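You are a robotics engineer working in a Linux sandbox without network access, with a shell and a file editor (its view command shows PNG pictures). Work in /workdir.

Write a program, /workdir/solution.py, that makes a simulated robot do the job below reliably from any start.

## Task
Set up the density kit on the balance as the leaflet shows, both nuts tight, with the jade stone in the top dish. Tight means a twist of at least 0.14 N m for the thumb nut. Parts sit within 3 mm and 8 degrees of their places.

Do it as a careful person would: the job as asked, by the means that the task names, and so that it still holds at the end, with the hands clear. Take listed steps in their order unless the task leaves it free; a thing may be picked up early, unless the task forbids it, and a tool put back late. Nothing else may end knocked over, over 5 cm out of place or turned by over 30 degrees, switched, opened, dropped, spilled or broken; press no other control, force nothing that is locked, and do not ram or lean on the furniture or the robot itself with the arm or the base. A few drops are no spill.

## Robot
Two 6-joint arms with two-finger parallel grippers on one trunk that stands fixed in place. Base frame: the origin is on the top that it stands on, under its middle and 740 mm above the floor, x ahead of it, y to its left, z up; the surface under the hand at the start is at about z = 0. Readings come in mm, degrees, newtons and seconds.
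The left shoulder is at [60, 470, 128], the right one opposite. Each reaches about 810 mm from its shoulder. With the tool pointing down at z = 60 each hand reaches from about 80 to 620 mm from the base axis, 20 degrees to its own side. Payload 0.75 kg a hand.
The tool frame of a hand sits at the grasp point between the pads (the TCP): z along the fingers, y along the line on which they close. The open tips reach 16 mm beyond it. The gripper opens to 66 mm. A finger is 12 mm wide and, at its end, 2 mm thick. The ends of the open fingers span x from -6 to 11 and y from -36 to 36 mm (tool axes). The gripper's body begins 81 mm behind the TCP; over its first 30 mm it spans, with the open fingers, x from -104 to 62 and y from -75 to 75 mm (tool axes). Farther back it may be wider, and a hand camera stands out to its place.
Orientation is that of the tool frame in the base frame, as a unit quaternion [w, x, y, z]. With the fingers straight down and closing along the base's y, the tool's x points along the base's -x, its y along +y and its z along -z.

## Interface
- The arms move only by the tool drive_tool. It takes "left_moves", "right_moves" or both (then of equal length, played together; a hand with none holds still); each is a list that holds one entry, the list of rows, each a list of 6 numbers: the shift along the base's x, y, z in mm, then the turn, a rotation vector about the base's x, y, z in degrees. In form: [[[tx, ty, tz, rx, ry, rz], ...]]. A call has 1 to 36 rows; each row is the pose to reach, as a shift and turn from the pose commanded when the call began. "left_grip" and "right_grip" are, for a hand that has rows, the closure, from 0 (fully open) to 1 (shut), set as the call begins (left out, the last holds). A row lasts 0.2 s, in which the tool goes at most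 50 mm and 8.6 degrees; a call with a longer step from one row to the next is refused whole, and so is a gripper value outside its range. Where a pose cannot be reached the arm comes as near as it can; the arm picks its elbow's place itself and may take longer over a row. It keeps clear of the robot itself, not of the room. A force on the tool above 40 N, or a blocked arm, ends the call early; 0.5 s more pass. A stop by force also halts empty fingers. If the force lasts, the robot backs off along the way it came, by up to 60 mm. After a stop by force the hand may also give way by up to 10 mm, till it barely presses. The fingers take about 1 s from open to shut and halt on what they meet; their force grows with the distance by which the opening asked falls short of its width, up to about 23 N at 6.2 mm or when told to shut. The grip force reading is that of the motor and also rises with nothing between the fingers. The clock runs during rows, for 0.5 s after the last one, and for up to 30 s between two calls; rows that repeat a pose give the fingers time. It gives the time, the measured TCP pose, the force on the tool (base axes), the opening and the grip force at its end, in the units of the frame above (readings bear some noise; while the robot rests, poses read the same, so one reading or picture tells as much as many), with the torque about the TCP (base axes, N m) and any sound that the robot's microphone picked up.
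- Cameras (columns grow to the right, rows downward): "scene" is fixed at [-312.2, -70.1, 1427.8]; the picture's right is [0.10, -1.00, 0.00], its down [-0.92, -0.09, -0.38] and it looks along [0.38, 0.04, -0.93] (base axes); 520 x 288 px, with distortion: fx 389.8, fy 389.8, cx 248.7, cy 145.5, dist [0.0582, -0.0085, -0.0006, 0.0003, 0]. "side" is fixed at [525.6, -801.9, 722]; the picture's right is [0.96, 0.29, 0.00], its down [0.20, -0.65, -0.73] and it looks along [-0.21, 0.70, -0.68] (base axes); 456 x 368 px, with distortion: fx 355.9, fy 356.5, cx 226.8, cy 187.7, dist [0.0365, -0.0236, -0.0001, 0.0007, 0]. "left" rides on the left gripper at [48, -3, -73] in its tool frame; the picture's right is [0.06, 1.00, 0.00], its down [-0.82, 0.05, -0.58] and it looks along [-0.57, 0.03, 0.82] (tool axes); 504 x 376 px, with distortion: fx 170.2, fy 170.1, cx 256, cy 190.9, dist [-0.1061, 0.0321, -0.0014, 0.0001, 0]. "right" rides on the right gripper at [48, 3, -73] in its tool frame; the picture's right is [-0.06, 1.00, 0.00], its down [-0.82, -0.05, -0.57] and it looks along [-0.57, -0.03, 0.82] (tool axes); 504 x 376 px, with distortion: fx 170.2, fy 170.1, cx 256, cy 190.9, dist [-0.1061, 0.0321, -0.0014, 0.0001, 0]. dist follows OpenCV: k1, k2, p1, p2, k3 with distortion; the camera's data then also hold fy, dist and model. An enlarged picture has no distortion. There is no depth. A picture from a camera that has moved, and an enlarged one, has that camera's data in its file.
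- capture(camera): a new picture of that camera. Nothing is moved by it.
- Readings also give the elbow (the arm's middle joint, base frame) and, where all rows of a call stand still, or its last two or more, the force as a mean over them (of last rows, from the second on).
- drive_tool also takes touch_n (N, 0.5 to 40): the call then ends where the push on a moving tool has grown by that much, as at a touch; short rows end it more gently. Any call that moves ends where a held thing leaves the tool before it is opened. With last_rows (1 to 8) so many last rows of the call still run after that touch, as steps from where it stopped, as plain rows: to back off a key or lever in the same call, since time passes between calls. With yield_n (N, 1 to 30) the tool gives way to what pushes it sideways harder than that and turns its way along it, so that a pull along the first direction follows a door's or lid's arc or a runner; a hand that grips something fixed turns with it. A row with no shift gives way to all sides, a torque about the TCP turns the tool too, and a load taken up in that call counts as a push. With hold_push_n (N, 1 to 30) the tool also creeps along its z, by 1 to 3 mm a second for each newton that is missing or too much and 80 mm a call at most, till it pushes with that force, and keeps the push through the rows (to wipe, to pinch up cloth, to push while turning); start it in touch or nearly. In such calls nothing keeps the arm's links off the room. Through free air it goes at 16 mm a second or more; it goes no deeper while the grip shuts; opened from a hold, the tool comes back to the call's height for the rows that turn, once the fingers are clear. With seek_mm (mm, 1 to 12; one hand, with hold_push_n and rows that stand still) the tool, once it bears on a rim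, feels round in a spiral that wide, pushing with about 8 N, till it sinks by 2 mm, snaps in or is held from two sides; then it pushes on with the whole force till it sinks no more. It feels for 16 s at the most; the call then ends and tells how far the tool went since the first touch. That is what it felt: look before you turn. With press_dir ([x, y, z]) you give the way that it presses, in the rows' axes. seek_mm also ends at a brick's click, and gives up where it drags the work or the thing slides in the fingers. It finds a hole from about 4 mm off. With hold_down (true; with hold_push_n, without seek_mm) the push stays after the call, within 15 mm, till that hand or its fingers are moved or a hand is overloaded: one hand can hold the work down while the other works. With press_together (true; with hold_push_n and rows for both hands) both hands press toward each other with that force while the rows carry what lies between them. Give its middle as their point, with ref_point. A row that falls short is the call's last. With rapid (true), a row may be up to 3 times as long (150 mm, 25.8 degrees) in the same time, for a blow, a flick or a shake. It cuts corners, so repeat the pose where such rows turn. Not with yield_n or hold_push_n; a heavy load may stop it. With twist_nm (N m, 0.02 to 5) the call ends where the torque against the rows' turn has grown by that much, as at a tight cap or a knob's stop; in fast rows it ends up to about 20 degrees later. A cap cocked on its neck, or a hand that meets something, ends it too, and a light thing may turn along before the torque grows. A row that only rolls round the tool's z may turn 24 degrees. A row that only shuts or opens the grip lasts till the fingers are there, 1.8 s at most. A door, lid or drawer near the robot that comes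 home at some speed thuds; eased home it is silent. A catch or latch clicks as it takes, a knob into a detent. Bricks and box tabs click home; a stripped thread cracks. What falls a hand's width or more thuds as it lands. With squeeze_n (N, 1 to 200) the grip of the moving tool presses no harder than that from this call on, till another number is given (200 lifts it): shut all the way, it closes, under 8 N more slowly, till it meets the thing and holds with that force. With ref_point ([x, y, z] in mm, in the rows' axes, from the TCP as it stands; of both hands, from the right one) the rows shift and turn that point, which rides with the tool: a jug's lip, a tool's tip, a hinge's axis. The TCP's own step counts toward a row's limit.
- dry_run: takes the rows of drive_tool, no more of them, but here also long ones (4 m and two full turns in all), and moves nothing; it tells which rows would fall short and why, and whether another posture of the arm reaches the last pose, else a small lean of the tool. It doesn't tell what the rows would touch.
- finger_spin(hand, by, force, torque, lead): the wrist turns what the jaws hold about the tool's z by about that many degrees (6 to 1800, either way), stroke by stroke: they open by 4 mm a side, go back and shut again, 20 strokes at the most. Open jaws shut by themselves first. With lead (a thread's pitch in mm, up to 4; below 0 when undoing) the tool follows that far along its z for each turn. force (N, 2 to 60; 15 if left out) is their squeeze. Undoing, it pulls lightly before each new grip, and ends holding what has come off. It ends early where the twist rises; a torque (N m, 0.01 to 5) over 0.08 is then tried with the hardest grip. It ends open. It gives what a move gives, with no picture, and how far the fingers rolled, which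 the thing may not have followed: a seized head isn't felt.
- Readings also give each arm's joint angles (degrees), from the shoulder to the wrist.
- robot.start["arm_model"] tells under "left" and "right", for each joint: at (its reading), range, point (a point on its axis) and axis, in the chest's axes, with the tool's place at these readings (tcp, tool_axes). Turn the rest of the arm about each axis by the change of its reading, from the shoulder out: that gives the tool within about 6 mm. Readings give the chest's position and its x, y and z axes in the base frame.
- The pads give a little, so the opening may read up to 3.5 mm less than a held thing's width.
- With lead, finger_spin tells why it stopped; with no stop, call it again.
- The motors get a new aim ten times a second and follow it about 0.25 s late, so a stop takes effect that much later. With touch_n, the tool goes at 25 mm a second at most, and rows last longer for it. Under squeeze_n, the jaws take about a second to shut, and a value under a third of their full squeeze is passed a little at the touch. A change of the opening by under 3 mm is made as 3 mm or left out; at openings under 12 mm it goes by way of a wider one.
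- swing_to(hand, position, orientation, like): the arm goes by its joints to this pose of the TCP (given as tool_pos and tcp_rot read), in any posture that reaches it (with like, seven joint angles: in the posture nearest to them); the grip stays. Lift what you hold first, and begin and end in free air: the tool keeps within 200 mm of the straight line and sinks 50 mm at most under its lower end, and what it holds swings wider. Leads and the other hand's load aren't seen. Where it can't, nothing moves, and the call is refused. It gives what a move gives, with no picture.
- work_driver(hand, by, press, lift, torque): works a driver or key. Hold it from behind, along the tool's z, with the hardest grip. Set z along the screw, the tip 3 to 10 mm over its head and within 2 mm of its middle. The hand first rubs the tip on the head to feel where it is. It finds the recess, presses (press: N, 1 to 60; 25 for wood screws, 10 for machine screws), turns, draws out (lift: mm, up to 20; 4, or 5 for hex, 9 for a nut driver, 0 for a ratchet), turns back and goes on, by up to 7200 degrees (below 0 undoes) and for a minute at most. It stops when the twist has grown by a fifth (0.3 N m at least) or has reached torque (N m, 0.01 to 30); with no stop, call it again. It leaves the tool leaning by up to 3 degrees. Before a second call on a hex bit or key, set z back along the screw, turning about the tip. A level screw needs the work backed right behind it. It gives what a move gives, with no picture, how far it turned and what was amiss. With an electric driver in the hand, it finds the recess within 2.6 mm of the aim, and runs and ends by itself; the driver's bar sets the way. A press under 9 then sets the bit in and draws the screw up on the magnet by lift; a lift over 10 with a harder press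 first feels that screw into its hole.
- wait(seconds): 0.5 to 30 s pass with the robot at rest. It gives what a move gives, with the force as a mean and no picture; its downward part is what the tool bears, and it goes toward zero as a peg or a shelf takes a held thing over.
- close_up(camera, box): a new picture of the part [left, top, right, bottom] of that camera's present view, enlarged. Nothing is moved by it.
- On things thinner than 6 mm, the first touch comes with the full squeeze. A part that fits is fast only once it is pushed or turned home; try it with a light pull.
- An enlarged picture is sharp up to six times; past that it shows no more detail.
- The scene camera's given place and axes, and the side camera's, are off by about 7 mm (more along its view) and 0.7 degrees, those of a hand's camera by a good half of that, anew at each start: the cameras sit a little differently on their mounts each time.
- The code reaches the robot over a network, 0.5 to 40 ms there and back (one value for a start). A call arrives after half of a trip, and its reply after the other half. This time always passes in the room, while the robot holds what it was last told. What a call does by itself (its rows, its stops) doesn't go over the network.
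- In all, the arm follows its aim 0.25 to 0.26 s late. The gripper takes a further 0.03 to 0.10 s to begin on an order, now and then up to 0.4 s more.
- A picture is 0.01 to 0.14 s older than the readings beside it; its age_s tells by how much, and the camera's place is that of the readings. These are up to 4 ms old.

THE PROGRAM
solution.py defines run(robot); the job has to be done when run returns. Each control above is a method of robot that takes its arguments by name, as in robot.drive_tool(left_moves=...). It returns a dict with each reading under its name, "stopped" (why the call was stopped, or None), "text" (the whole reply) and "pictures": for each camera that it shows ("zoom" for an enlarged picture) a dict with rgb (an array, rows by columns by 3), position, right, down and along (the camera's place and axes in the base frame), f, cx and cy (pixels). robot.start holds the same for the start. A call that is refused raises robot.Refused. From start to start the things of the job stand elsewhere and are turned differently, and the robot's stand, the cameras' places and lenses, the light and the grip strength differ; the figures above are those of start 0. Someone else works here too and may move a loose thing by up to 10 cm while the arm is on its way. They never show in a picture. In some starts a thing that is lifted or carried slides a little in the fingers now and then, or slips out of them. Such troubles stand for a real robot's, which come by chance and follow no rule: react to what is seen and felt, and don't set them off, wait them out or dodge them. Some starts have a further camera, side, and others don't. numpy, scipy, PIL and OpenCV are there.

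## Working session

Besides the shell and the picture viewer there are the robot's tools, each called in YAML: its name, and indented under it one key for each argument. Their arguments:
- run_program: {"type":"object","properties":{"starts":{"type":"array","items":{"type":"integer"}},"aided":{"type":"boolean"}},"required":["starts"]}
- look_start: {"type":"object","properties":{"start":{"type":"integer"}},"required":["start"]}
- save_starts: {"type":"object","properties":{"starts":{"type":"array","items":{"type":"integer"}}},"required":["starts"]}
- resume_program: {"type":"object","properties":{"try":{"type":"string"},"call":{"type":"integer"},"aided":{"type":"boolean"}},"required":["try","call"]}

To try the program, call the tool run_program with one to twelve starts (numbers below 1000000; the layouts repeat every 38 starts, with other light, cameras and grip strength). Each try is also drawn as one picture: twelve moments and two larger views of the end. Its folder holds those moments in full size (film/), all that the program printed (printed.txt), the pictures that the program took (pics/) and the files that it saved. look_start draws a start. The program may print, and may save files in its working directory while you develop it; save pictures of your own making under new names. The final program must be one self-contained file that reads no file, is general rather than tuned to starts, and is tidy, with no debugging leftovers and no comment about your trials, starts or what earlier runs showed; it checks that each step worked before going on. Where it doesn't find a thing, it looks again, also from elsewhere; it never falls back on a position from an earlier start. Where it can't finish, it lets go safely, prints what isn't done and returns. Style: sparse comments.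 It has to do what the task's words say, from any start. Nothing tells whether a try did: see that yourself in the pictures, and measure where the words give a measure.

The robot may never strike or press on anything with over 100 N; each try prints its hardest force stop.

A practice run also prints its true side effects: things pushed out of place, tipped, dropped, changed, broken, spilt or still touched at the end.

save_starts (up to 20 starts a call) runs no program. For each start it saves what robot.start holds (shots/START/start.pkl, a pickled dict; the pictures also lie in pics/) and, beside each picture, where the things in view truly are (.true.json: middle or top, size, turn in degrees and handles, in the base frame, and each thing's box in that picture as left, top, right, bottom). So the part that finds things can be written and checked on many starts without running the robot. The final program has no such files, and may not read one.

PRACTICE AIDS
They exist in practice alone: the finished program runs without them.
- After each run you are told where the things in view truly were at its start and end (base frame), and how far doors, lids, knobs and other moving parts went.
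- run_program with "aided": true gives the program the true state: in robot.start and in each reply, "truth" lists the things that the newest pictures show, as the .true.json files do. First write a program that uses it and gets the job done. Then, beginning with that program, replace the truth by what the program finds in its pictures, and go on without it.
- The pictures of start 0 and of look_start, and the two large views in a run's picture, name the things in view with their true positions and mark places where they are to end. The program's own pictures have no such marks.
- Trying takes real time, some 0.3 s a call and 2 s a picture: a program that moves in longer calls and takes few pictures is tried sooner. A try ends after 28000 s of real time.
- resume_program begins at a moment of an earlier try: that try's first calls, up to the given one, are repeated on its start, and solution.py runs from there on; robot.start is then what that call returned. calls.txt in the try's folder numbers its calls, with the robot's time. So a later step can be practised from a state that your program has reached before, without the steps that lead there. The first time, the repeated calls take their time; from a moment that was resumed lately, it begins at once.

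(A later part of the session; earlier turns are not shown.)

run_program:
  starts: [20,21,22,23,24,25,26,27,28,29,30,31]

```text
start 20: the program ran to its end; ended at 1452 s after 818 calls; force stops 0; side effects: none; picture: runs/037_start20/film.png
truly, at the start (base frame, mm): density balance middle [338.0, 16.0, 32.0], turned -170.0 degrees; dust collar middle [150.0, -293.0, 5.0], turned -60.0 degrees; weighing frame middle [371.0, 237.0, 76.0], turned -104.0 degrees; counterweight middle [213.0, 161.0, 6.0], turned -176.0 degrees; counterweight middle [391.0, -398.0, 6.0], turned 16.0 degrees; beaker bridge middle [181.0, 227.0, 28.0], turned 91.0 degrees; small beaker middle [125.0, -4.0, 35.0], turned -63.0 degrees; thermometer post middle [521.0, -303.0, 5.0], turned 21.0 degrees; thermometer middle [366.0, -191.0, 102.0], turned -86.0 degrees; cross bar middle [327.0, 398.0, 5.0], turned 34.0 degrees; basket hanger middle [371.0, -248.0, 86.0], turned -86.0 degrees; weighing dish middle [216.0, -178.0, 9.0], turned -19.0 degrees; jade stone middle [462.0, 173.0, 7.0], turned 148.0 degrees; thumb nut middle [131.0, -96.0, 7.0], turned -55.0 degrees; thumb nut middle [310.0, -146.0, 7.0], turned 180.0 degrees; parts holder middle [373.0, -196.0, 64.0], turned -86.0 degrees
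truly, at the end (base frame, mm): density balance middle [338.0, 16.0, 32.0], turned -170.0 degrees; dust collar middle [342.0, -3.0, 47.0], turned -66.0 degrees; weighing frame middle [341.0, -4.0, 129.0], turned -172.0 degrees; counterweight middle [419.0, 8.0, 71.0], turned 25.0 degrees; counterweight middle [263.0, -15.0, 71.0], turned -81.0 degrees; beaker bridge middle [342.0, -4.0, 64.0], turned 10.0 degrees; small beaker middle [341.0, -4.0, 110.0], turned -54.0 degrees; thermometer post middle [337.0, 26.0, 114.0], turned -168.0 degrees; thermometer middle [339.0, 15.0, 127.0], turned -34.0 degrees; cross bar middle [341.0, -3.0, 187.0], turned 8.0 degrees; basket hanger middle [341.0, -3.0, 149.0], turned -66.0 degrees; weighing dish middle [341.0, -3.0, 210.0], turned -70.0 degrees; jade stone middle [342.0, -3.0, 220.0], turned 111.0 degrees; thumb nut middle [292.0, -11.0, 198.0], turned 61.0 degrees; thumb nut middle [391.0, 4.0, 198.0], turned -108.0 degrees; parts holder middle [373.0, -196.0, 64.0], turned -86.0 degrees
left [] clock 1452.1

start 21: the program ran to its end; ended at 1514 s after 1257 calls; force stops 0; side effects: none; picture: runs/037_start21/film.png
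truly, at the start (base frame, mm): density balance middle [309.0, -121.0, 32.0], turned -98.0 degrees; dust collar middle [167.0, -290.0, 5.0], turned 54.0 degrees; weighing frame middle [419.0, 113.0, 76.0], turned -87.0 degrees; counterweight middle [148.0, -17.0, 6.0], turned -28.0 degrees; counterweight middle [273.0, -301.0, 6.0], turned -34.0 degrees; beaker bridge middle [314.0, 69.0, 28.0], turned 69.0 degrees; small beaker middle [229.0, 165.0, 35.0], turned 96.0 degrees; thermometer post middle [254.0, -557.0, 5.0], turned 87.0 degrees; thermometer middle [413.0, -335.0, 102.0], turned -93.0 degrees; cross bar middle [294.0, 321.0, 5.0], turned -20.0 degrees; basket hanger middle [411.0, -392.0, 86.0], turned -93.0 degrees; weighing dish middle [384.0, -475.0, 9.0], turned 149.0 degrees; jade stone middle [134.0, -73.0, 7.0], turned -110.0 degrees; thumb nut middle [223.0, -399.0, 7.0], turned 132.0 degrees; thumb nut middle [294.0, -376.0, 7.0], turned -128.0 degrees; parts holder middle [419.0, -340.0, 64.0], turned -93.0 degrees
truly, at the end (base frame, mm): density balance middle [309.0, -121.0, 32.0], turned -98.0 degrees; dust collar middle [329.0, -124.0, 47.0], turned 46.0 degrees; weighing frame middle [329.0, -124.0, 129.0], turned -100.0 degrees; counterweight middle [315.0, -202.0, 71.0], turned -52.0 degrees; counterweight middle [343.0, -47.0, 71.0], turned -56.0 degrees; beaker bridge middle [329.0, -124.0, 64.0], turned -98.0 degrees; small beaker middle [329.0, -123.0, 110.0], turned -3.0 degrees; thermometer post middle [300.0, -120.0, 114.0], turned -98.0 degrees; thermometer middle [312.0, -122.0, 127.0], turned -98.0 degrees; cross bar middle [329.0, -124.0, 187.0], turned -99.0 degrees; basket hanger middle [329.0, -124.0, 149.0],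 turned -54.0 degrees; weighing dish middle [330.0, -123.0, 210.0], turned 128.0 degrees; jade stone middle [331.0, -123.0, 220.0], turned -135.0 degrees; thumb nut middle [337.0, -75.0, 198.0], turned -70.0 degrees; thumb nut middle [320.0, -173.0, 198.0], turned -57.0 degrees; parts holder middle [419.0, -340.0, 64.0], turned -93.0 degrees
left [] clock 1514.2

start 22: the program ran to its end; ended at 1508 s after 926 calls; force stops 0; side effects: none; picture: runs/037_start22/film.png
truly, at the start (base frame, mm): density balance middle [369.0, 26.0, 32.0], turned 6.0 degrees; dust collar middle [317.0, -286.0, 5.0], turned 120.0 degrees; weighing frame middle [393.0, 340.0, 76.0], turned -86.0 degrees; counterweight middle [127.0, -52.0, 6.0], turned 33.0 degrees; counterweight middle [222.0, -193.0, 6.0], turned -98.0 degrees; beaker bridge middle [297.0, 188.0, 28.0], turned -101.0 degrees; small beaker middle [146.0, 129.0, 35.0], turned -95.0 degrees; thermometer post middle [170.0, -314.0, 5.0], turned -137.0 degrees; thermometer middle [431.0, -184.0, 102.0], turned -110.0 degrees; cross bar middle [248.0, 505.0, 5.0], turned -105.0 degrees; basket hanger middle [412.0, -238.0, 86.0], turned -110.0 degrees; weighing dish middle [238.0, -124.0, 9.0], turned 33.0 degrees; jade stone middle [445.0, 246.0, 7.0], turned -163.0 degrees; thumb nut middle [104.0, 71.0, 7.0], turned -112.0 degrees; thumb nut middle [203.0, 47.0, 7.0], turned 103.0 degrees; parts holder middle [435.0, -191.0, 64.0], turned -110.0 degrees
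truly, at the end (base frame, mm): density balance middle [369.0, 26.0, 32.0], turned 6.0 degrees; weighing frame middle [367.0, 46.0, 129.0], turned -176.0 degrees; counterweight middle [289.0, 41.0, 71.0], turned -158.0 degrees; counterweight middle [446.0, 50.0, 71.0], turned -169.0 degrees; beaker bridge middle [367.0, 46.0, 64.0], turned -174.0 degrees; small beaker middle [367.0, 45.0, 110.0], turned -60.0 degrees; thermometer post middle [371.0, 16.0, 114.0], turned 5.0 degrees; thermometer middle [369.0, 28.0, 127.0], turned -84.0 degrees; cross bar middle [367.0, 45.0, 187.0], turned -176.0 degrees; basket hanger middle [367.0, 45.0, 149.0], turned -117.0 degrees; weighing dish middle [367.0, 46.0, 210.0], turned 50.0 degrees; jade stone middle [368.0, 46.0, 220.0], turned 122.0 degrees; thumb nut middle [318.0, 43.0, 198.0], turned 58.0 degrees; thumb nut middle [417.0, 49.0, 198.0], turned 120.0 degrees; parts holder middle [434.0, -191.0, 64.0], turned -109.0 degrees
Trouble: the grip on the jade reads 0.0 mm
Trouble: the jade has been moved
left [] clock 1507.7

start 23: the program ran to its end; ended at 1625 s after 957 calls; force stops 0; side effects: none; picture: runs/037_start23/film.png
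truly, at the start (base frame, mm): density balance middle [358.0, 7.0, 32.0], turned -179.0 degrees; dust collar middle [193.0, -187.0, 5.0], turned 39.0 degrees; weighing frame middle [419.0, 244.0, 76.0], turned -82.0 degrees; counterweight middle [266.0, -193.0, 6.0], turned 89.0 degrees; counterweight middle [385.0, -354.0, 6.0], turned -101.0 degrees; beaker bridge middle [310.0, 201.0, 28.0], turned -51.0 degrees; small beaker middle [207.0, 369.0, 35.0], turned 158.0 degrees; thermometer post middle [133.0, -331.0, 5.0], turned -159.0 degrees; thermometer middle [415.0, -192.0, 102.0], turned -97.0 degrees; cross bar middle [318.0, 409.0, 5.0], turned -81.0 degrees; basket hanger middle [408.0, -249.0, 86.0], turned -97.0 degrees; weighing dish middle [96.0, -21.0, 9.0], turned 125.0 degrees; jade stone middle [85.0, 166.0, 7.0], turned -49.0 degrees; thumb nut middle [209.0, 39.0, 7.0], turned 132.0 degrees; thumb nut middle [123.0, -186.0, 7.0], turned 69.0 degrees; parts holder middle [420.0, -198.0, 64.0], turned -97.0 degrees
truly, at the end (base frame, mm): density balance middle [358.0, 7.0, 32.0], turned -179.0 degrees; dust collar middle [358.0, -13.0, 47.0], turned 40.0 degrees; weighing frame middle [358.0, -13.0, 129.0], turned 179.0 degrees; counterweight middle [279.0, -12.0, 71.0], turned 148.0 degrees; counterweight middle [437.0, -14.0, 71.0], turned -116.0 degrees; beaker bridge middle [358.0, -13.0, 64.0], turned -179.0 degrees; small beaker middle [357.0, -14.0, 110.0], turned -95.0 degrees; thermometer post middle [357.0, 17.0, 114.0], turned -179.0 degrees; thermometer middle [358.0, 5.0, 127.0], turned -45.0 degrees; cross bar middle [359.0, -13.0, 187.0], turned -1.0 degrees; basket hanger middle [359.0, -13.0, 149.0], turned -77.0 degrees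; weighing dish middle [359.0, -14.0, 210.0], turned -162.0 degrees; jade stone middle [358.0, -14.0, 220.0], turned -80.0 degrees; thumb nut middle [408.0, -13.0, 198.0], turned 126.0 degrees; thumb nut middle [308.0, -12.0, 198.0], turned 113.0 degrees; parts holder middle [420.0, -198.0, 64.0], turned -97.0 degrees
left [] clock 1624.9

start 24: the program ran to its end; ended at 1860 s after 1213 calls; force stops 0; side effects: none; picture: runs/037_start24/film.png
truly, at the start (base frame, mm): density balance middle [238.0, -51.0, 32.0], turned 100.0 degrees; dust collar middle [452.0, -310.0, 5.0], turned 71.0 degrees; weighing frame middle [391.0, 229.0, 76.0], turned -101.0 degrees; counterweight middle [277.0, -268.0, 6.0], turned -104.0 degrees; counterweight middle [208.0, -415.0, 6.0], turned -42.0 degrees; beaker bridge middle [297.0, 190.0, 28.0], turned -16.0 degrees; small beaker middle [20.0, 137.0, 35.0], turned 103.0 degrees; thermometer post middle [391.0, -7.0, 5.0], turned 172.0 degrees; thermometer middle [353.0, -304.0, 102.0], turned -83.0 degrees; cross bar middle [2.0, 295.0, 5.0], turned 103.0 degrees; basket hanger middle [360.0, -361.0, 86.0], turned -83.0 degrees; weighing dish middle [76.0, -237.0, 9.0], turned -138.0 degrees; jade stone middle [280.0, 354.0, 7.0], turned -26.0 degrees; thumb nut middle [240.0, -214.0, 7.0], turned 122.0 degrees; thumb nut middle [47.0, -162.0, 7.0], turned -20.0 degrees; parts holder middle [359.0, -308.0, 64.0], turned -83.0 degrees
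truly, at the end (base frame, mm): density balance middle [238.0, -51.0, 32.0], turned 100.0 degrees; dust collar middle [219.0, -55.0, 47.0], turned -23.0 degrees; weighing frame middle [218.0, -55.0, 129.0], turned -81.0 degrees; counterweight middle [207.0, 23.0, 71.0], turned 112.0 degrees; counterweight middle [230.0, -133.0, 71.0], turned 146.0 degrees; beaker bridge middle [218.0, -55.0, 64.0], turned 100.0 degrees; small beaker middle [219.0, -56.0, 110.0], turned 113.0 degrees; thermometer post middle [247.0, -50.0, 114.0], turned 100.0 degrees; thermometer middle [236.0, -52.0, 127.0], turned -62.0 degrees; cross bar middle [219.0, -55.0, 187.0], turned 99.0 degrees; basket hanger middle [219.0, -54.0, 149.0], turned -36.0 degrees; weighing dish middle [219.0, -54.0, 210.0], turned -115.0 degrees; jade stone middle [218.0, -54.0, 220.0], turned -110.0 degrees; thumb nut middle [211.0, -5.0, 198.0], turned -61.0 degrees; thumb nut middle [226.0, -104.0, 198.0], turned -156.0 degrees; parts holder middle [359.0, -308.0, 64.0], turned -83.0 degrees
Trouble: the left arm was stopped: stopped in row 14 (left hand): the held thing left the tool; the commanded pose is now the measured one
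Trouble: the right hand does not see the post
Trouble: the post had to be put down
Trouble: the left arm was stopped: stopped in row 7 (left hand): the held thing left the tool; the commanded pose is now the measured one
Trouble: the right arm was stopped: stopped in row 26 (right hand): the held thing left the tool; the commanded pose is now the measured one
left [] clock 1859.9

start 25: the program ran to its end; ended at 641 s after 440 calls; force stops 0; side effects: none; picture: runs/037_start25/film.png
truly, at the start (base frame, mm): density balance middle [318.0, -24.0, 32.0], turned 92.0 degrees; dust collar middle [182.0, 65.0, 5.0], turned 103.0 degrees; weighing frame middle [388.0, 232.0, 76.0], turned -84.0 degrees; counterweight middle [472.0, 89.0, 6.0], turned -171.0 degrees; counterweight middle [174.0, -421.0, 6.0], turned -17.0 degrees; beaker bridge middle [64.0, 216.0, 28.0], turned -89.0 degrees; small beaker middle [292.0, 181.0, 35.0], turned -65.0 degrees; thermometer post middle [479.0, -76.0, 5.0], turned -34.0 degrees; thermometer middle [464.0, -283.0, 102.0], turned -92.0 degrees; cross bar middle [279.0, 305.0, 5.0], turned 102.0 degrees; basket hanger middle [461.0, -340.0, 86.0], turned -92.0 degrees; weighing dish middle [115.0, -96.0, 9.0], turned 97.0 degrees; jade stone middle [570.0, 217.0, 7.0], turned 11.0 degrees; thumb nut middle [353.0, -373.0, 7.0], turned 46.0 degrees; thumb nut middle [143.0, -304.0, 7.0], turned -133.0 degrees; leaflet middle [619.0, -50.0, 133.0], turned -90.0 degrees
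truly, at the end (base frame, mm): density balance middle [317.0, -23.0, 32.0], turned 92.0 degrees; dust collar middle [298.0, -24.0, 47.0], turned 90.0 degrees; weighing frame middle [186.0, -11.0, 32.0], turned -96.0 degrees; counterweight middle [243.0, 62.0, 55.0], turned 27.0 degrees; counterweight middle [300.0, -102.0, 48.0], turned 18.0 degrees; beaker bridge middle [64.0, 216.0, 28.0], turned -89.0 degrees; small beaker middle [292.0, 181.0, 35.0], turned -65.0 degrees; thermometer post middle [479.0, -76.0, 5.0], turned -34.0 degrees; thermometer middle [464.0, -283.0, 102.0], turned -92.0 degrees; cross bar middle [279.0, 305.0, 5.0], turned 102.0 degrees; basket hanger middle [461.0, -340.0, 86.0], turned -92.0 degrees; weighing dish middle [115.0, -96.0, 9.0], turned 97.0 degrees; jade stone middle [570.0, 217.0, 7.0], turned 11.0 degrees; thumb nut middle [353.0, -373.0, 7.0], turned 46.0 degrees; thumb nut middle [143.0, -304.0, 7.0], turned -133.0 degrees; parts holder middle [470.0, -288.0, 64.0], turned -92.0 degrees
Trouble: the left arm was stopped: stopped in row 9 (left hand): the held thing left the tool; the commanded pose is now the measured one
Trouble: the weight is not seen in the hand
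Trouble: the weight is not seen in the hand
Trouble: the weight is not seen in the hand
Trouble: the right arm was stopped: stopped in row 6 (right hand): the held thing left the tool; the commanded pose is now the measured one
Trouble: the weight is not in its place
Trouble: the weight is not in its place
Trouble: the weight is not where it was
left [3, 4, 5, 6, 7, 8, 9, 10, 11, 12, 13] clock 640.9

start 26: the program ran to its end; ended at 1490 s after 1064 calls; force stops 0; side effects: none; picture: runs/037_start26/film.png
truly, at the start (base frame, mm): density balance middle [280.0, -93.0, 32.0], turned 95.0 degrees; dust collar middle [243.0, -279.0, 5.0], turned 149.0 degrees; weighing frame middle [358.0, 153.0, 76.0], turned -91.0 degrees; counterweight middle [148.0, -141.0, 6.0], turned -39.0 degrees; counterweight middle [493.0, -448.0, 6.0], turned 153.0 degrees; beaker bridge middle [167.0, 107.0, 28.0], turned -96.0 degrees; small beaker middle [423.0, 173.0, 35.0], turned 121.0 degrees; thermometer post middle [148.0, -286.0, 5.0], turned 47.0 degrees; thermometer middle [330.0, -304.0, 102.0], turned -88.0 degrees; cross bar middle [176.0, 210.0, 5.0], turned 6.0 degrees; basket hanger middle [331.0, -361.0, 86.0], turned -88.0 degrees; weighing dish middle [268.0, -476.0, 9.0], turned -83.0 degrees; jade stone middle [231.0, 269.0, 7.0], turned -145.0 degrees; thumb nut middle [421.0, -258.0, 7.0], turned 0.0 degrees; thumb nut middle [417.0, -301.0, 7.0], turned -179.0 degrees; leaflet middle [570.0, -54.0, 133.0], turned -90.0 degrees
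truly, at the end (base frame, mm): density balance middle [280.0, -93.0, 32.0], turned 95.0 degrees; dust collar middle [260.0, -96.0, 47.0], turned 96.0 degrees; weighing frame middle [260.0, -95.0, 129.0], turned -86.0 degrees; counterweight middle [256.0, -17.0, 71.0], turned -43.0 degrees; counterweight middle [265.0, -174.0, 71.0], turned 8.0 degrees; beaker bridge middle [261.0, -95.0, 64.0], turned 95.0 degrees; small beaker middle [261.0, -96.0, 110.0], turned 23.0 degrees; thermometer post middle [291.0, -93.0, 114.0], turned 95.0 degrees; thermometer middle [280.0, -94.0, 127.0], turned -116.0 degrees; cross bar middle [260.0, -95.0, 187.0], turned -87.0 degrees; basket hanger middle [260.0, -95.0, 149.0], turned -56.0 degrees; weighing dish middle [260.0, -95.0, 210.0], turned -48.0 degrees; jade stone middle [260.0, -94.0, 220.0], turned 146.0 degrees; thumb nut middle [264.0, -145.0, 198.0], turned 95.0 degrees; thumb nut middle [257.0, -45.0, 198.0], turned -176.0 degrees; parts holder middle [335.0, -310.0, 64.0], turned -88.0 degrees
Trouble: the post is not where it was
left [] clock 1490.2

start 27: the program ran to its end; ended at 967 s after 763 calls; force stops 0; side effects: none; picture: runs/037_start27/film.png
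truly, at the start (base frame, mm): density balance middle [281.0, -76.0, 32.0], turned -81.0 degrees; dust collar middle [261.0, -232.0, 5.0], turned -27.0 degrees; weighing frame middle [442.0, 169.0, 76.0], turned -109.0 degrees; counterweight middle [45.0, -101.0, 6.0], turned -68.0 degrees; counterweight middle [371.0, -452.0, 6.0], turned -77.0 degrees; beaker bridge middle [200.0, 249.0, 28.0], turned 89.0 degrees; small beaker middle [278.0, 101.0, 35.0], turned -171.0 degrees; thermometer post middle [444.0, 0.0, 5.0], turned -68.0 degrees; thermometer middle [427.0, -279.0, 102.0], turned -90.0 degrees; cross bar middle [359.0, 274.0, 5.0], turned -92.0 degrees; basket hanger middle [427.0, -336.0, 86.0], turned -90.0 degrees; weighing dish middle [523.0, -400.0, 9.0], turned 147.0 degrees; jade stone middle [191.0, 342.0, 7.0], turned -140.0 degrees; thumb nut middle [462.0, -115.0, 7.0], turned -80.0 degrees; thumb nut middle [231.0, -309.0, 7.0], turned -76.0 degrees; parts holder middle [433.0, -284.0, 64.0], turned -90.0 degrees
truly, at the end (base frame, mm): density balance middle [281.0, -94.0, 32.0], turned -82.0 degrees; dust collar middle [301.0, -91.0, 47.0], turned -31.0 degrees; weighing frame middle [301.0, -92.0, 129.0], turned -82.0 degrees; counterweight middle [290.0, -14.0, 71.0], turned 124.0 degrees; counterweight middle [312.0, -170.0, 71.0], turned -84.0 degrees; beaker bridge middle [302.0, -92.0, 64.0], turned -82.0 degrees; small beaker middle [302.0, -92.0, 110.0], turned -148.0 degrees; thermometer post middle [444.0, 0.0, 5.0], turned -68.0 degrees; thermometer middle [427.0, -279.0, 102.0], turned -90.0 degrees; cross bar middle [359.0, 274.0, 5.0], turned -92.0 degrees; basket hanger middle [427.0, -336.0, 86.0], turned -90.0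 degrees; weighing dish middle [523.0, -400.0, 9.0], turned 147.0 degrees; jade stone middle [191.0, 342.0, 7.0], turned -140.0 degrees; thumb nut middle [462.0, -115.0, 7.0], turned -80.0 degrees; thumb nut middle [231.0, -309.0, 7.0], turned -76.0 degrees; parts holder middle [433.0, -284.0, 64.0], turned -90.0 degrees
Trouble: the left hand does not get at the weight
Trouble: the balance is not where it was
Trouble: the bridge is not seen in the hand
Trouble: the bridge is not seen in the hand
Trouble: the bridge does not go in
Trouble: the post has been moved
Trouble: no grip brings the post to its place
Trouble: the post has been moved
Trouble: the post has been moved
Trouble: the post has been moved
Trouble: the post has been moved
Trouble: the post has been moved
left [6, 7, 8, 9, 10, 11, 12, 13] clock 966.5

start 28: the program ran to its end; ended at 1528 s after 1118 calls; force stops 0; side effects: none; picture: runs/037_start28/film.png
truly, at the start (base frame, mm): density balance middle [335.0, -89.0, 32.0], turned -179.0 degrees; dust collar middle [157.0, -151.0, 5.0], turned 78.0 degrees; weighing frame middle [457.0, 165.0, 76.0], turned -87.0 degrees; counterweight middle [374.0, 72.0, 6.0], turned 56.0 degrees; counterweight middle [393.0, -440.0, 6.0], turned 42.0 degrees; beaker bridge middle [239.0, 116.0, 28.0], turned 6.0 degrees; small beaker middle [98.0, 152.0, 35.0], turned 14.0 degrees; thermometer post middle [135.0, -288.0, 5.0], turned 44.0 degrees; thermometer middle [372.0, -284.0, 102.0], turned -113.0 degrees; cross bar middle [305.0, 427.0, 5.0], turned -154.0 degrees; basket hanger middle [349.0, -336.0, 86.0], turned -113.0 degrees; weighing dish middle [257.0, -391.0, 9.0], turned -26.0 degrees; jade stone middle [282.0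, 303.0, 7.0], turned -101.0 degrees; thumb nut middle [469.0, -19.0, 7.0], turned -54.0 degrees; thumb nut middle [274.0, -484.0, 7.0], turned -152.0 degrees; parts holder middle [375.0, -291.0, 64.0], turned -113.0 degrees
truly, at the end (base frame, mm): density balance middle [335.0, -89.0, 32.0], turned -179.0 degrees; dust collar middle [335.0, -110.0, 47.0], turned 50.0 degrees; weighing frame middle [335.0, -109.0, 129.0], turned 179.0 degrees; counterweight middle [414.0, -110.0, 71.0], turned 175.0 degrees; counterweight middle [256.0, -108.0, 71.0], turned -65.0 degrees; beaker bridge middle [335.0, -109.0, 64.0], turned 1.0 degrees; small beaker middle [337.0, -109.0, 110.0], turned 30.0 degrees; thermometer post middle [335.0, -79.0, 114.0], turned -178.0 degrees; thermometer middle [336.0, -90.0, 127.0], turned -59.0 degrees; cross bar middle [335.0, -109.0, 187.0], turned -1.0 degrees; basket hanger middle [335.0, -109.0, 149.0], turned -90.0 degrees; weighing dish middle [336.0, -109.0, 210.0], turned 61.0 degrees; jade stone middle [336.0, -108.0, 220.0], turned -28.0 degrees; thumb nut middle [285.0, -108.0, 198.0], turned -24.0 degrees; thumb nut middle [385.0, -110.0, 198.0], turned 32.0 degrees; parts holder middle [375.0, -290.0, 64.0], turned -114.0 degrees
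Trouble: the nut is not where it was
left [] clock 1528.3

start 29: the program ran to its end; ended at 1461 s after 901 calls; force stops 0; side effects: none; picture: runs/037_start29/film.png
truly, at the start (base frame, mm): density balance middle [276.0, -80.0, 32.0], turned -100.0 degrees; dust collar middle [273.0, -363.0, 5.0], turned 34.0 degrees; weighing frame middle [399.0, 175.0, 76.0], turned -80.0 degrees; counterweight middle [288.0, -281.0, 6.0], turned -106.0 degrees; counterweight middle [347.0, -266.0, 6.0], turned -162.0 degrees; beaker bridge middle [150.0, 119.0, 28.0], turned 21.0 degrees; small beaker middle [176.0, 299.0, 35.0], turned -120.0 degrees; thermometer post middle [42.0, -268.0, 5.0], turned 105.0 degrees; thermometer middle [449.0, -322.0, 102.0], turned -82.0 degrees; cross bar middle [306.0, 242.0, 5.0], turned -69.0 degrees; basket hanger middle [457.0, -378.0, 86.0], turned -82.0 degrees; weighing dish middle [73.0, -346.0, 9.0], turned 51.0 degrees; jade stone middle [192.0, 396.0, 7.0], turned 83.0 degrees; thumb nut middle [426.0, 9.0, 7.0], turned 95.0 degrees; thumb nut middle [181.0, -283.0, 7.0], turned -79.0 degrees; leaflet middle [594.0, 24.0, 133.0], turned -83.0 degrees
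truly, at the end (base frame, mm): density balance middle [276.0, -80.0, 32.0], turned -100.0 degrees; dust collar middle [295.0, -84.0, 47.0], turned 83.0 degrees; weighing frame middle [296.0, -84.0, 129.0], turned -102.0 degrees; counterweight middle [312.0, -7.0, 71.0], turned 94.0 degrees; counterweight middle [279.0, -161.0, 71.0], turned 33.0 degrees; beaker bridge middle [296.0, -84.0, 64.0], turned -100.0 degrees; small beaker middle [296.0, -85.0, 110.0], turned -55.0 degrees; thermometer post middle [267.0, -79.0, 114.0], turned -100.0 degrees; thermometer middle [278.0, -80.0, 127.0], turned -38.0 degrees; cross bar middle [295.0, -83.0, 187.0], turned 78.0 degrees; basket hanger middle [295.0, -83.0, 149.0], turned -42.0 degrees; weighing dish middle [295.0, -83.0, 210.0], turned -53.0 degrees; jade stone middle [293.0, -80.0, 220.0], turned -67.0 degrees; thumb nut middle [285.0, -133.0, 198.0], turned 127.0 degrees; thumb nut middle [306.0, -35.0, 198.0], turned 31.0 degrees; parts holder middle [455.0, -326.0, 64.0], turned -82.0 degrees
left [] clock 1460.6

start 30: the program ran to its end; ended at 1695 s after 1159 calls; force stops 0; side effects: none; picture: runs/037_start30/film.png
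truly, at the start (base frame, mm): density balance middle [372.0, -55.0, 32.0], turned -59.0 degrees; dust collar middle [184.0, -407.0, 5.0], turned -79.0 degrees; weighing frame middle [431.0, 239.0, 76.0], turned -78.0 degrees; counterweight middle [504.0, -290.0, 6.0], turned -16.0 degrees; counterweight middle [233.0, -223.0, 6.0], turned 112.0 degrees; beaker bridge middle [307.0, 133.0, 28.0], turned -90.0 degrees; small beaker middle [73.0, 133.0, 35.0], turned 164.0 degrees; thermometer post middle [174.0, -87.0, 5.0], turned -99.0 degrees; thermometer middle [412.0, -290.0, 102.0], turned -93.0 degrees; cross bar middle [236.0, 248.0, 5.0], turned -27.0 degrees; basket hanger middle [410.0, -347.0, 86.0], turned -93.0 degrees; weighing dish middle [288.0, -468.0, 9.0], turned -135.0 degrees; jade stone middle [167.0, 336.0, 7.0], turned 19.0 degrees; thumb nut middle [101.0, -199.0, 7.0], turned 105.0 degrees; thumb nut middle [335.0, -285.0, 7.0], turned -99.0 degrees; parts holder middle [418.0, -295.0, 64.0], turned -93.0 degrees
truly, at the end (base frame, mm): density balance middle [372.0, -55.0, 32.0], turned -59.0 degrees; dust collar middle [390.0, -45.0, 47.0], turned -155.0 degrees; weighing frame middle [389.0, -45.0, 129.0], turned -61.0 degrees; counterweight middle [351.0, 25.0, 71.0], turned -171.0 degrees; counterweight middle [427.0, -114.0, 71.0], turned -81.0 degrees; beaker bridge middle [390.0, -45.0, 64.0], turned 121.0 degrees; small beaker middle [390.0, -45.0, 110.0], turned 178.0 degrees; thermometer post middle [364.0, -60.0, 114.0], turned -59.0 degrees; thermometer middle [373.0, -54.0, 127.0], turned -59.0 degrees; cross bar middle [390.0, -45.0, 187.0], turned -61.0 degrees; basket hanger middle [390.0, -44.0, 149.0], turned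 -79.0 degrees; weighing dish middle [390.0, -44.0, 210.0], turned -109.0 degrees; jade stone middle [389.0, -43.0, 220.0], turned -87.0 degrees; thumb nut middle [365.0, -1.0, 198.0], turned -2.0 degrees; thumb nut middle [413.0, -89.0, 198.0], turned 59.0 degrees; parts holder middle [418.0, -295.0, 64.0], turned -93.0 degrees
Trouble: the left arm was stopped: stopped in row 8 (left hand): the held thing left the tool; the commanded pose is now the measured one
left [] clock 1694.8

start 31: the program ran to its end; ended at 1560 s after 991 calls; force stops 0; side effects: none; picture: runs/037_start31/film.png
truly, at the start (base frame, mm): density balance middle [289.0, 4.0, 32.0], turned 153.0 degrees; dust collar middle [183.0, -380.0, 5.0], turned 24.0 degrees; weighing frame middle [359.0, 266.0, 76.0], turned -106.0 degrees; counterweight middle [68.0, -186.0, 6.0], turned 149.0 degrees; counterweight middle [280.0, -431.0, 6.0], turned 98.0 degrees; beaker bridge middle [174.0, 202.0, 28.0], turned -68.0 degrees; small beaker middle [159.0, 344.0, 35.0], turned 63.0 degrees; thermometer post middle [229.0, -210.0, 5.0], turned 75.0 degrees; thermometer middle [414.0, -245.0, 102.0], turned -87.0 degrees; cross bar middle [285.0, 300.0, 5.0], turned -90.0 degrees; basket hanger middle [417.0, -302.0, 86.0], turned -87.0 degrees; weighing dish middle [59.0, -298.0, 9.0], turned -155.0 degrees; jade stone middle [232.0, 362.0, 7.0], turned -17.0 degrees; thumb nut middle [9.0, -154.0, 7.0], turned 126.0 degrees; thumb nut middle [183.0, -298.0, 7.0], turned 118.0 degrees; parts holder middle [420.0, -250.0, 64.0], turned -87.0 degrees
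truly, at the end (base frame, mm): density balance middle [289.0, 4.0, 32.0], turned 153.0 degrees; dust collar middle [281.0, -13.0, 47.0], turned 43.0 degrees; weighing frame middle [281.0, -14.0, 129.0], turned 152.0 degrees; counterweight middle [211.0, 23.0, 71.0], turned -134.0 degrees; counterweight middle [350.0, -51.0, 71.0], turned 53.0 degrees; beaker bridge middle [281.0, -14.0, 64.0], turned -27.0 degrees; small beaker middle [281.0, -12.0, 110.0], turned 82.0 degrees; thermometer post middle [294.0, 13.0, 114.0], turned 152.0 degrees; thermometer middle [289.0, 4.0, 127.0], turned -59.0 degrees; cross bar middle [281.0, -14.0, 187.0], turned -27.0 degrees; basket hanger middle [281.0, -14.0, 149.0], turned -57.0 degrees; weighing dish middle [280.0, -14.0, 210.0], turned 176.0 degrees; jade stone middle [281.0, -13.0, 220.0], turned -39.0 degrees; thumb nut middle [236.0, 9.0, 198.0], turned 152.0 degrees; thumb nut middle [325.0, -37.0, 198.0], turned -152.0 degrees; parts holder middle [418.0, -250.0, 64.0], turned -86.0 degrees
Trouble: the post is not where it was
left [] clock 1559.6
```

```bash
cd /workdir; ls runs | tail -15; wc -l src/*.py; cat lg.sh
```

```text
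036_start47
036_start50
036_start54
037_start20
037_start21
037_start22
037_start23
037_start24
037_start25
037_start26
037_start27
037_start28
037_start29
037_start30
037_start31
   149 src/a_kin.py
   466 src/b_vision.py
   248 src/c_models.py
   159 src/d_belief.py
   227 src/e_arm.py
   339 src/f_plan.py
   244 src/g_eyes.py
   767 src/h_job.py
  2599 total
#!/bin/bash
# lg.sh run from to
grep -v "    fit" /workdir/runs/$1/log.txt | grep -E "^ *[0-9]+ +[0-9]+ " | awk -v a=$2 -v b=$3 '$1>=a && $1<=b' | grep -v CHECKPOINT | cut -c1-${4:-140}
```

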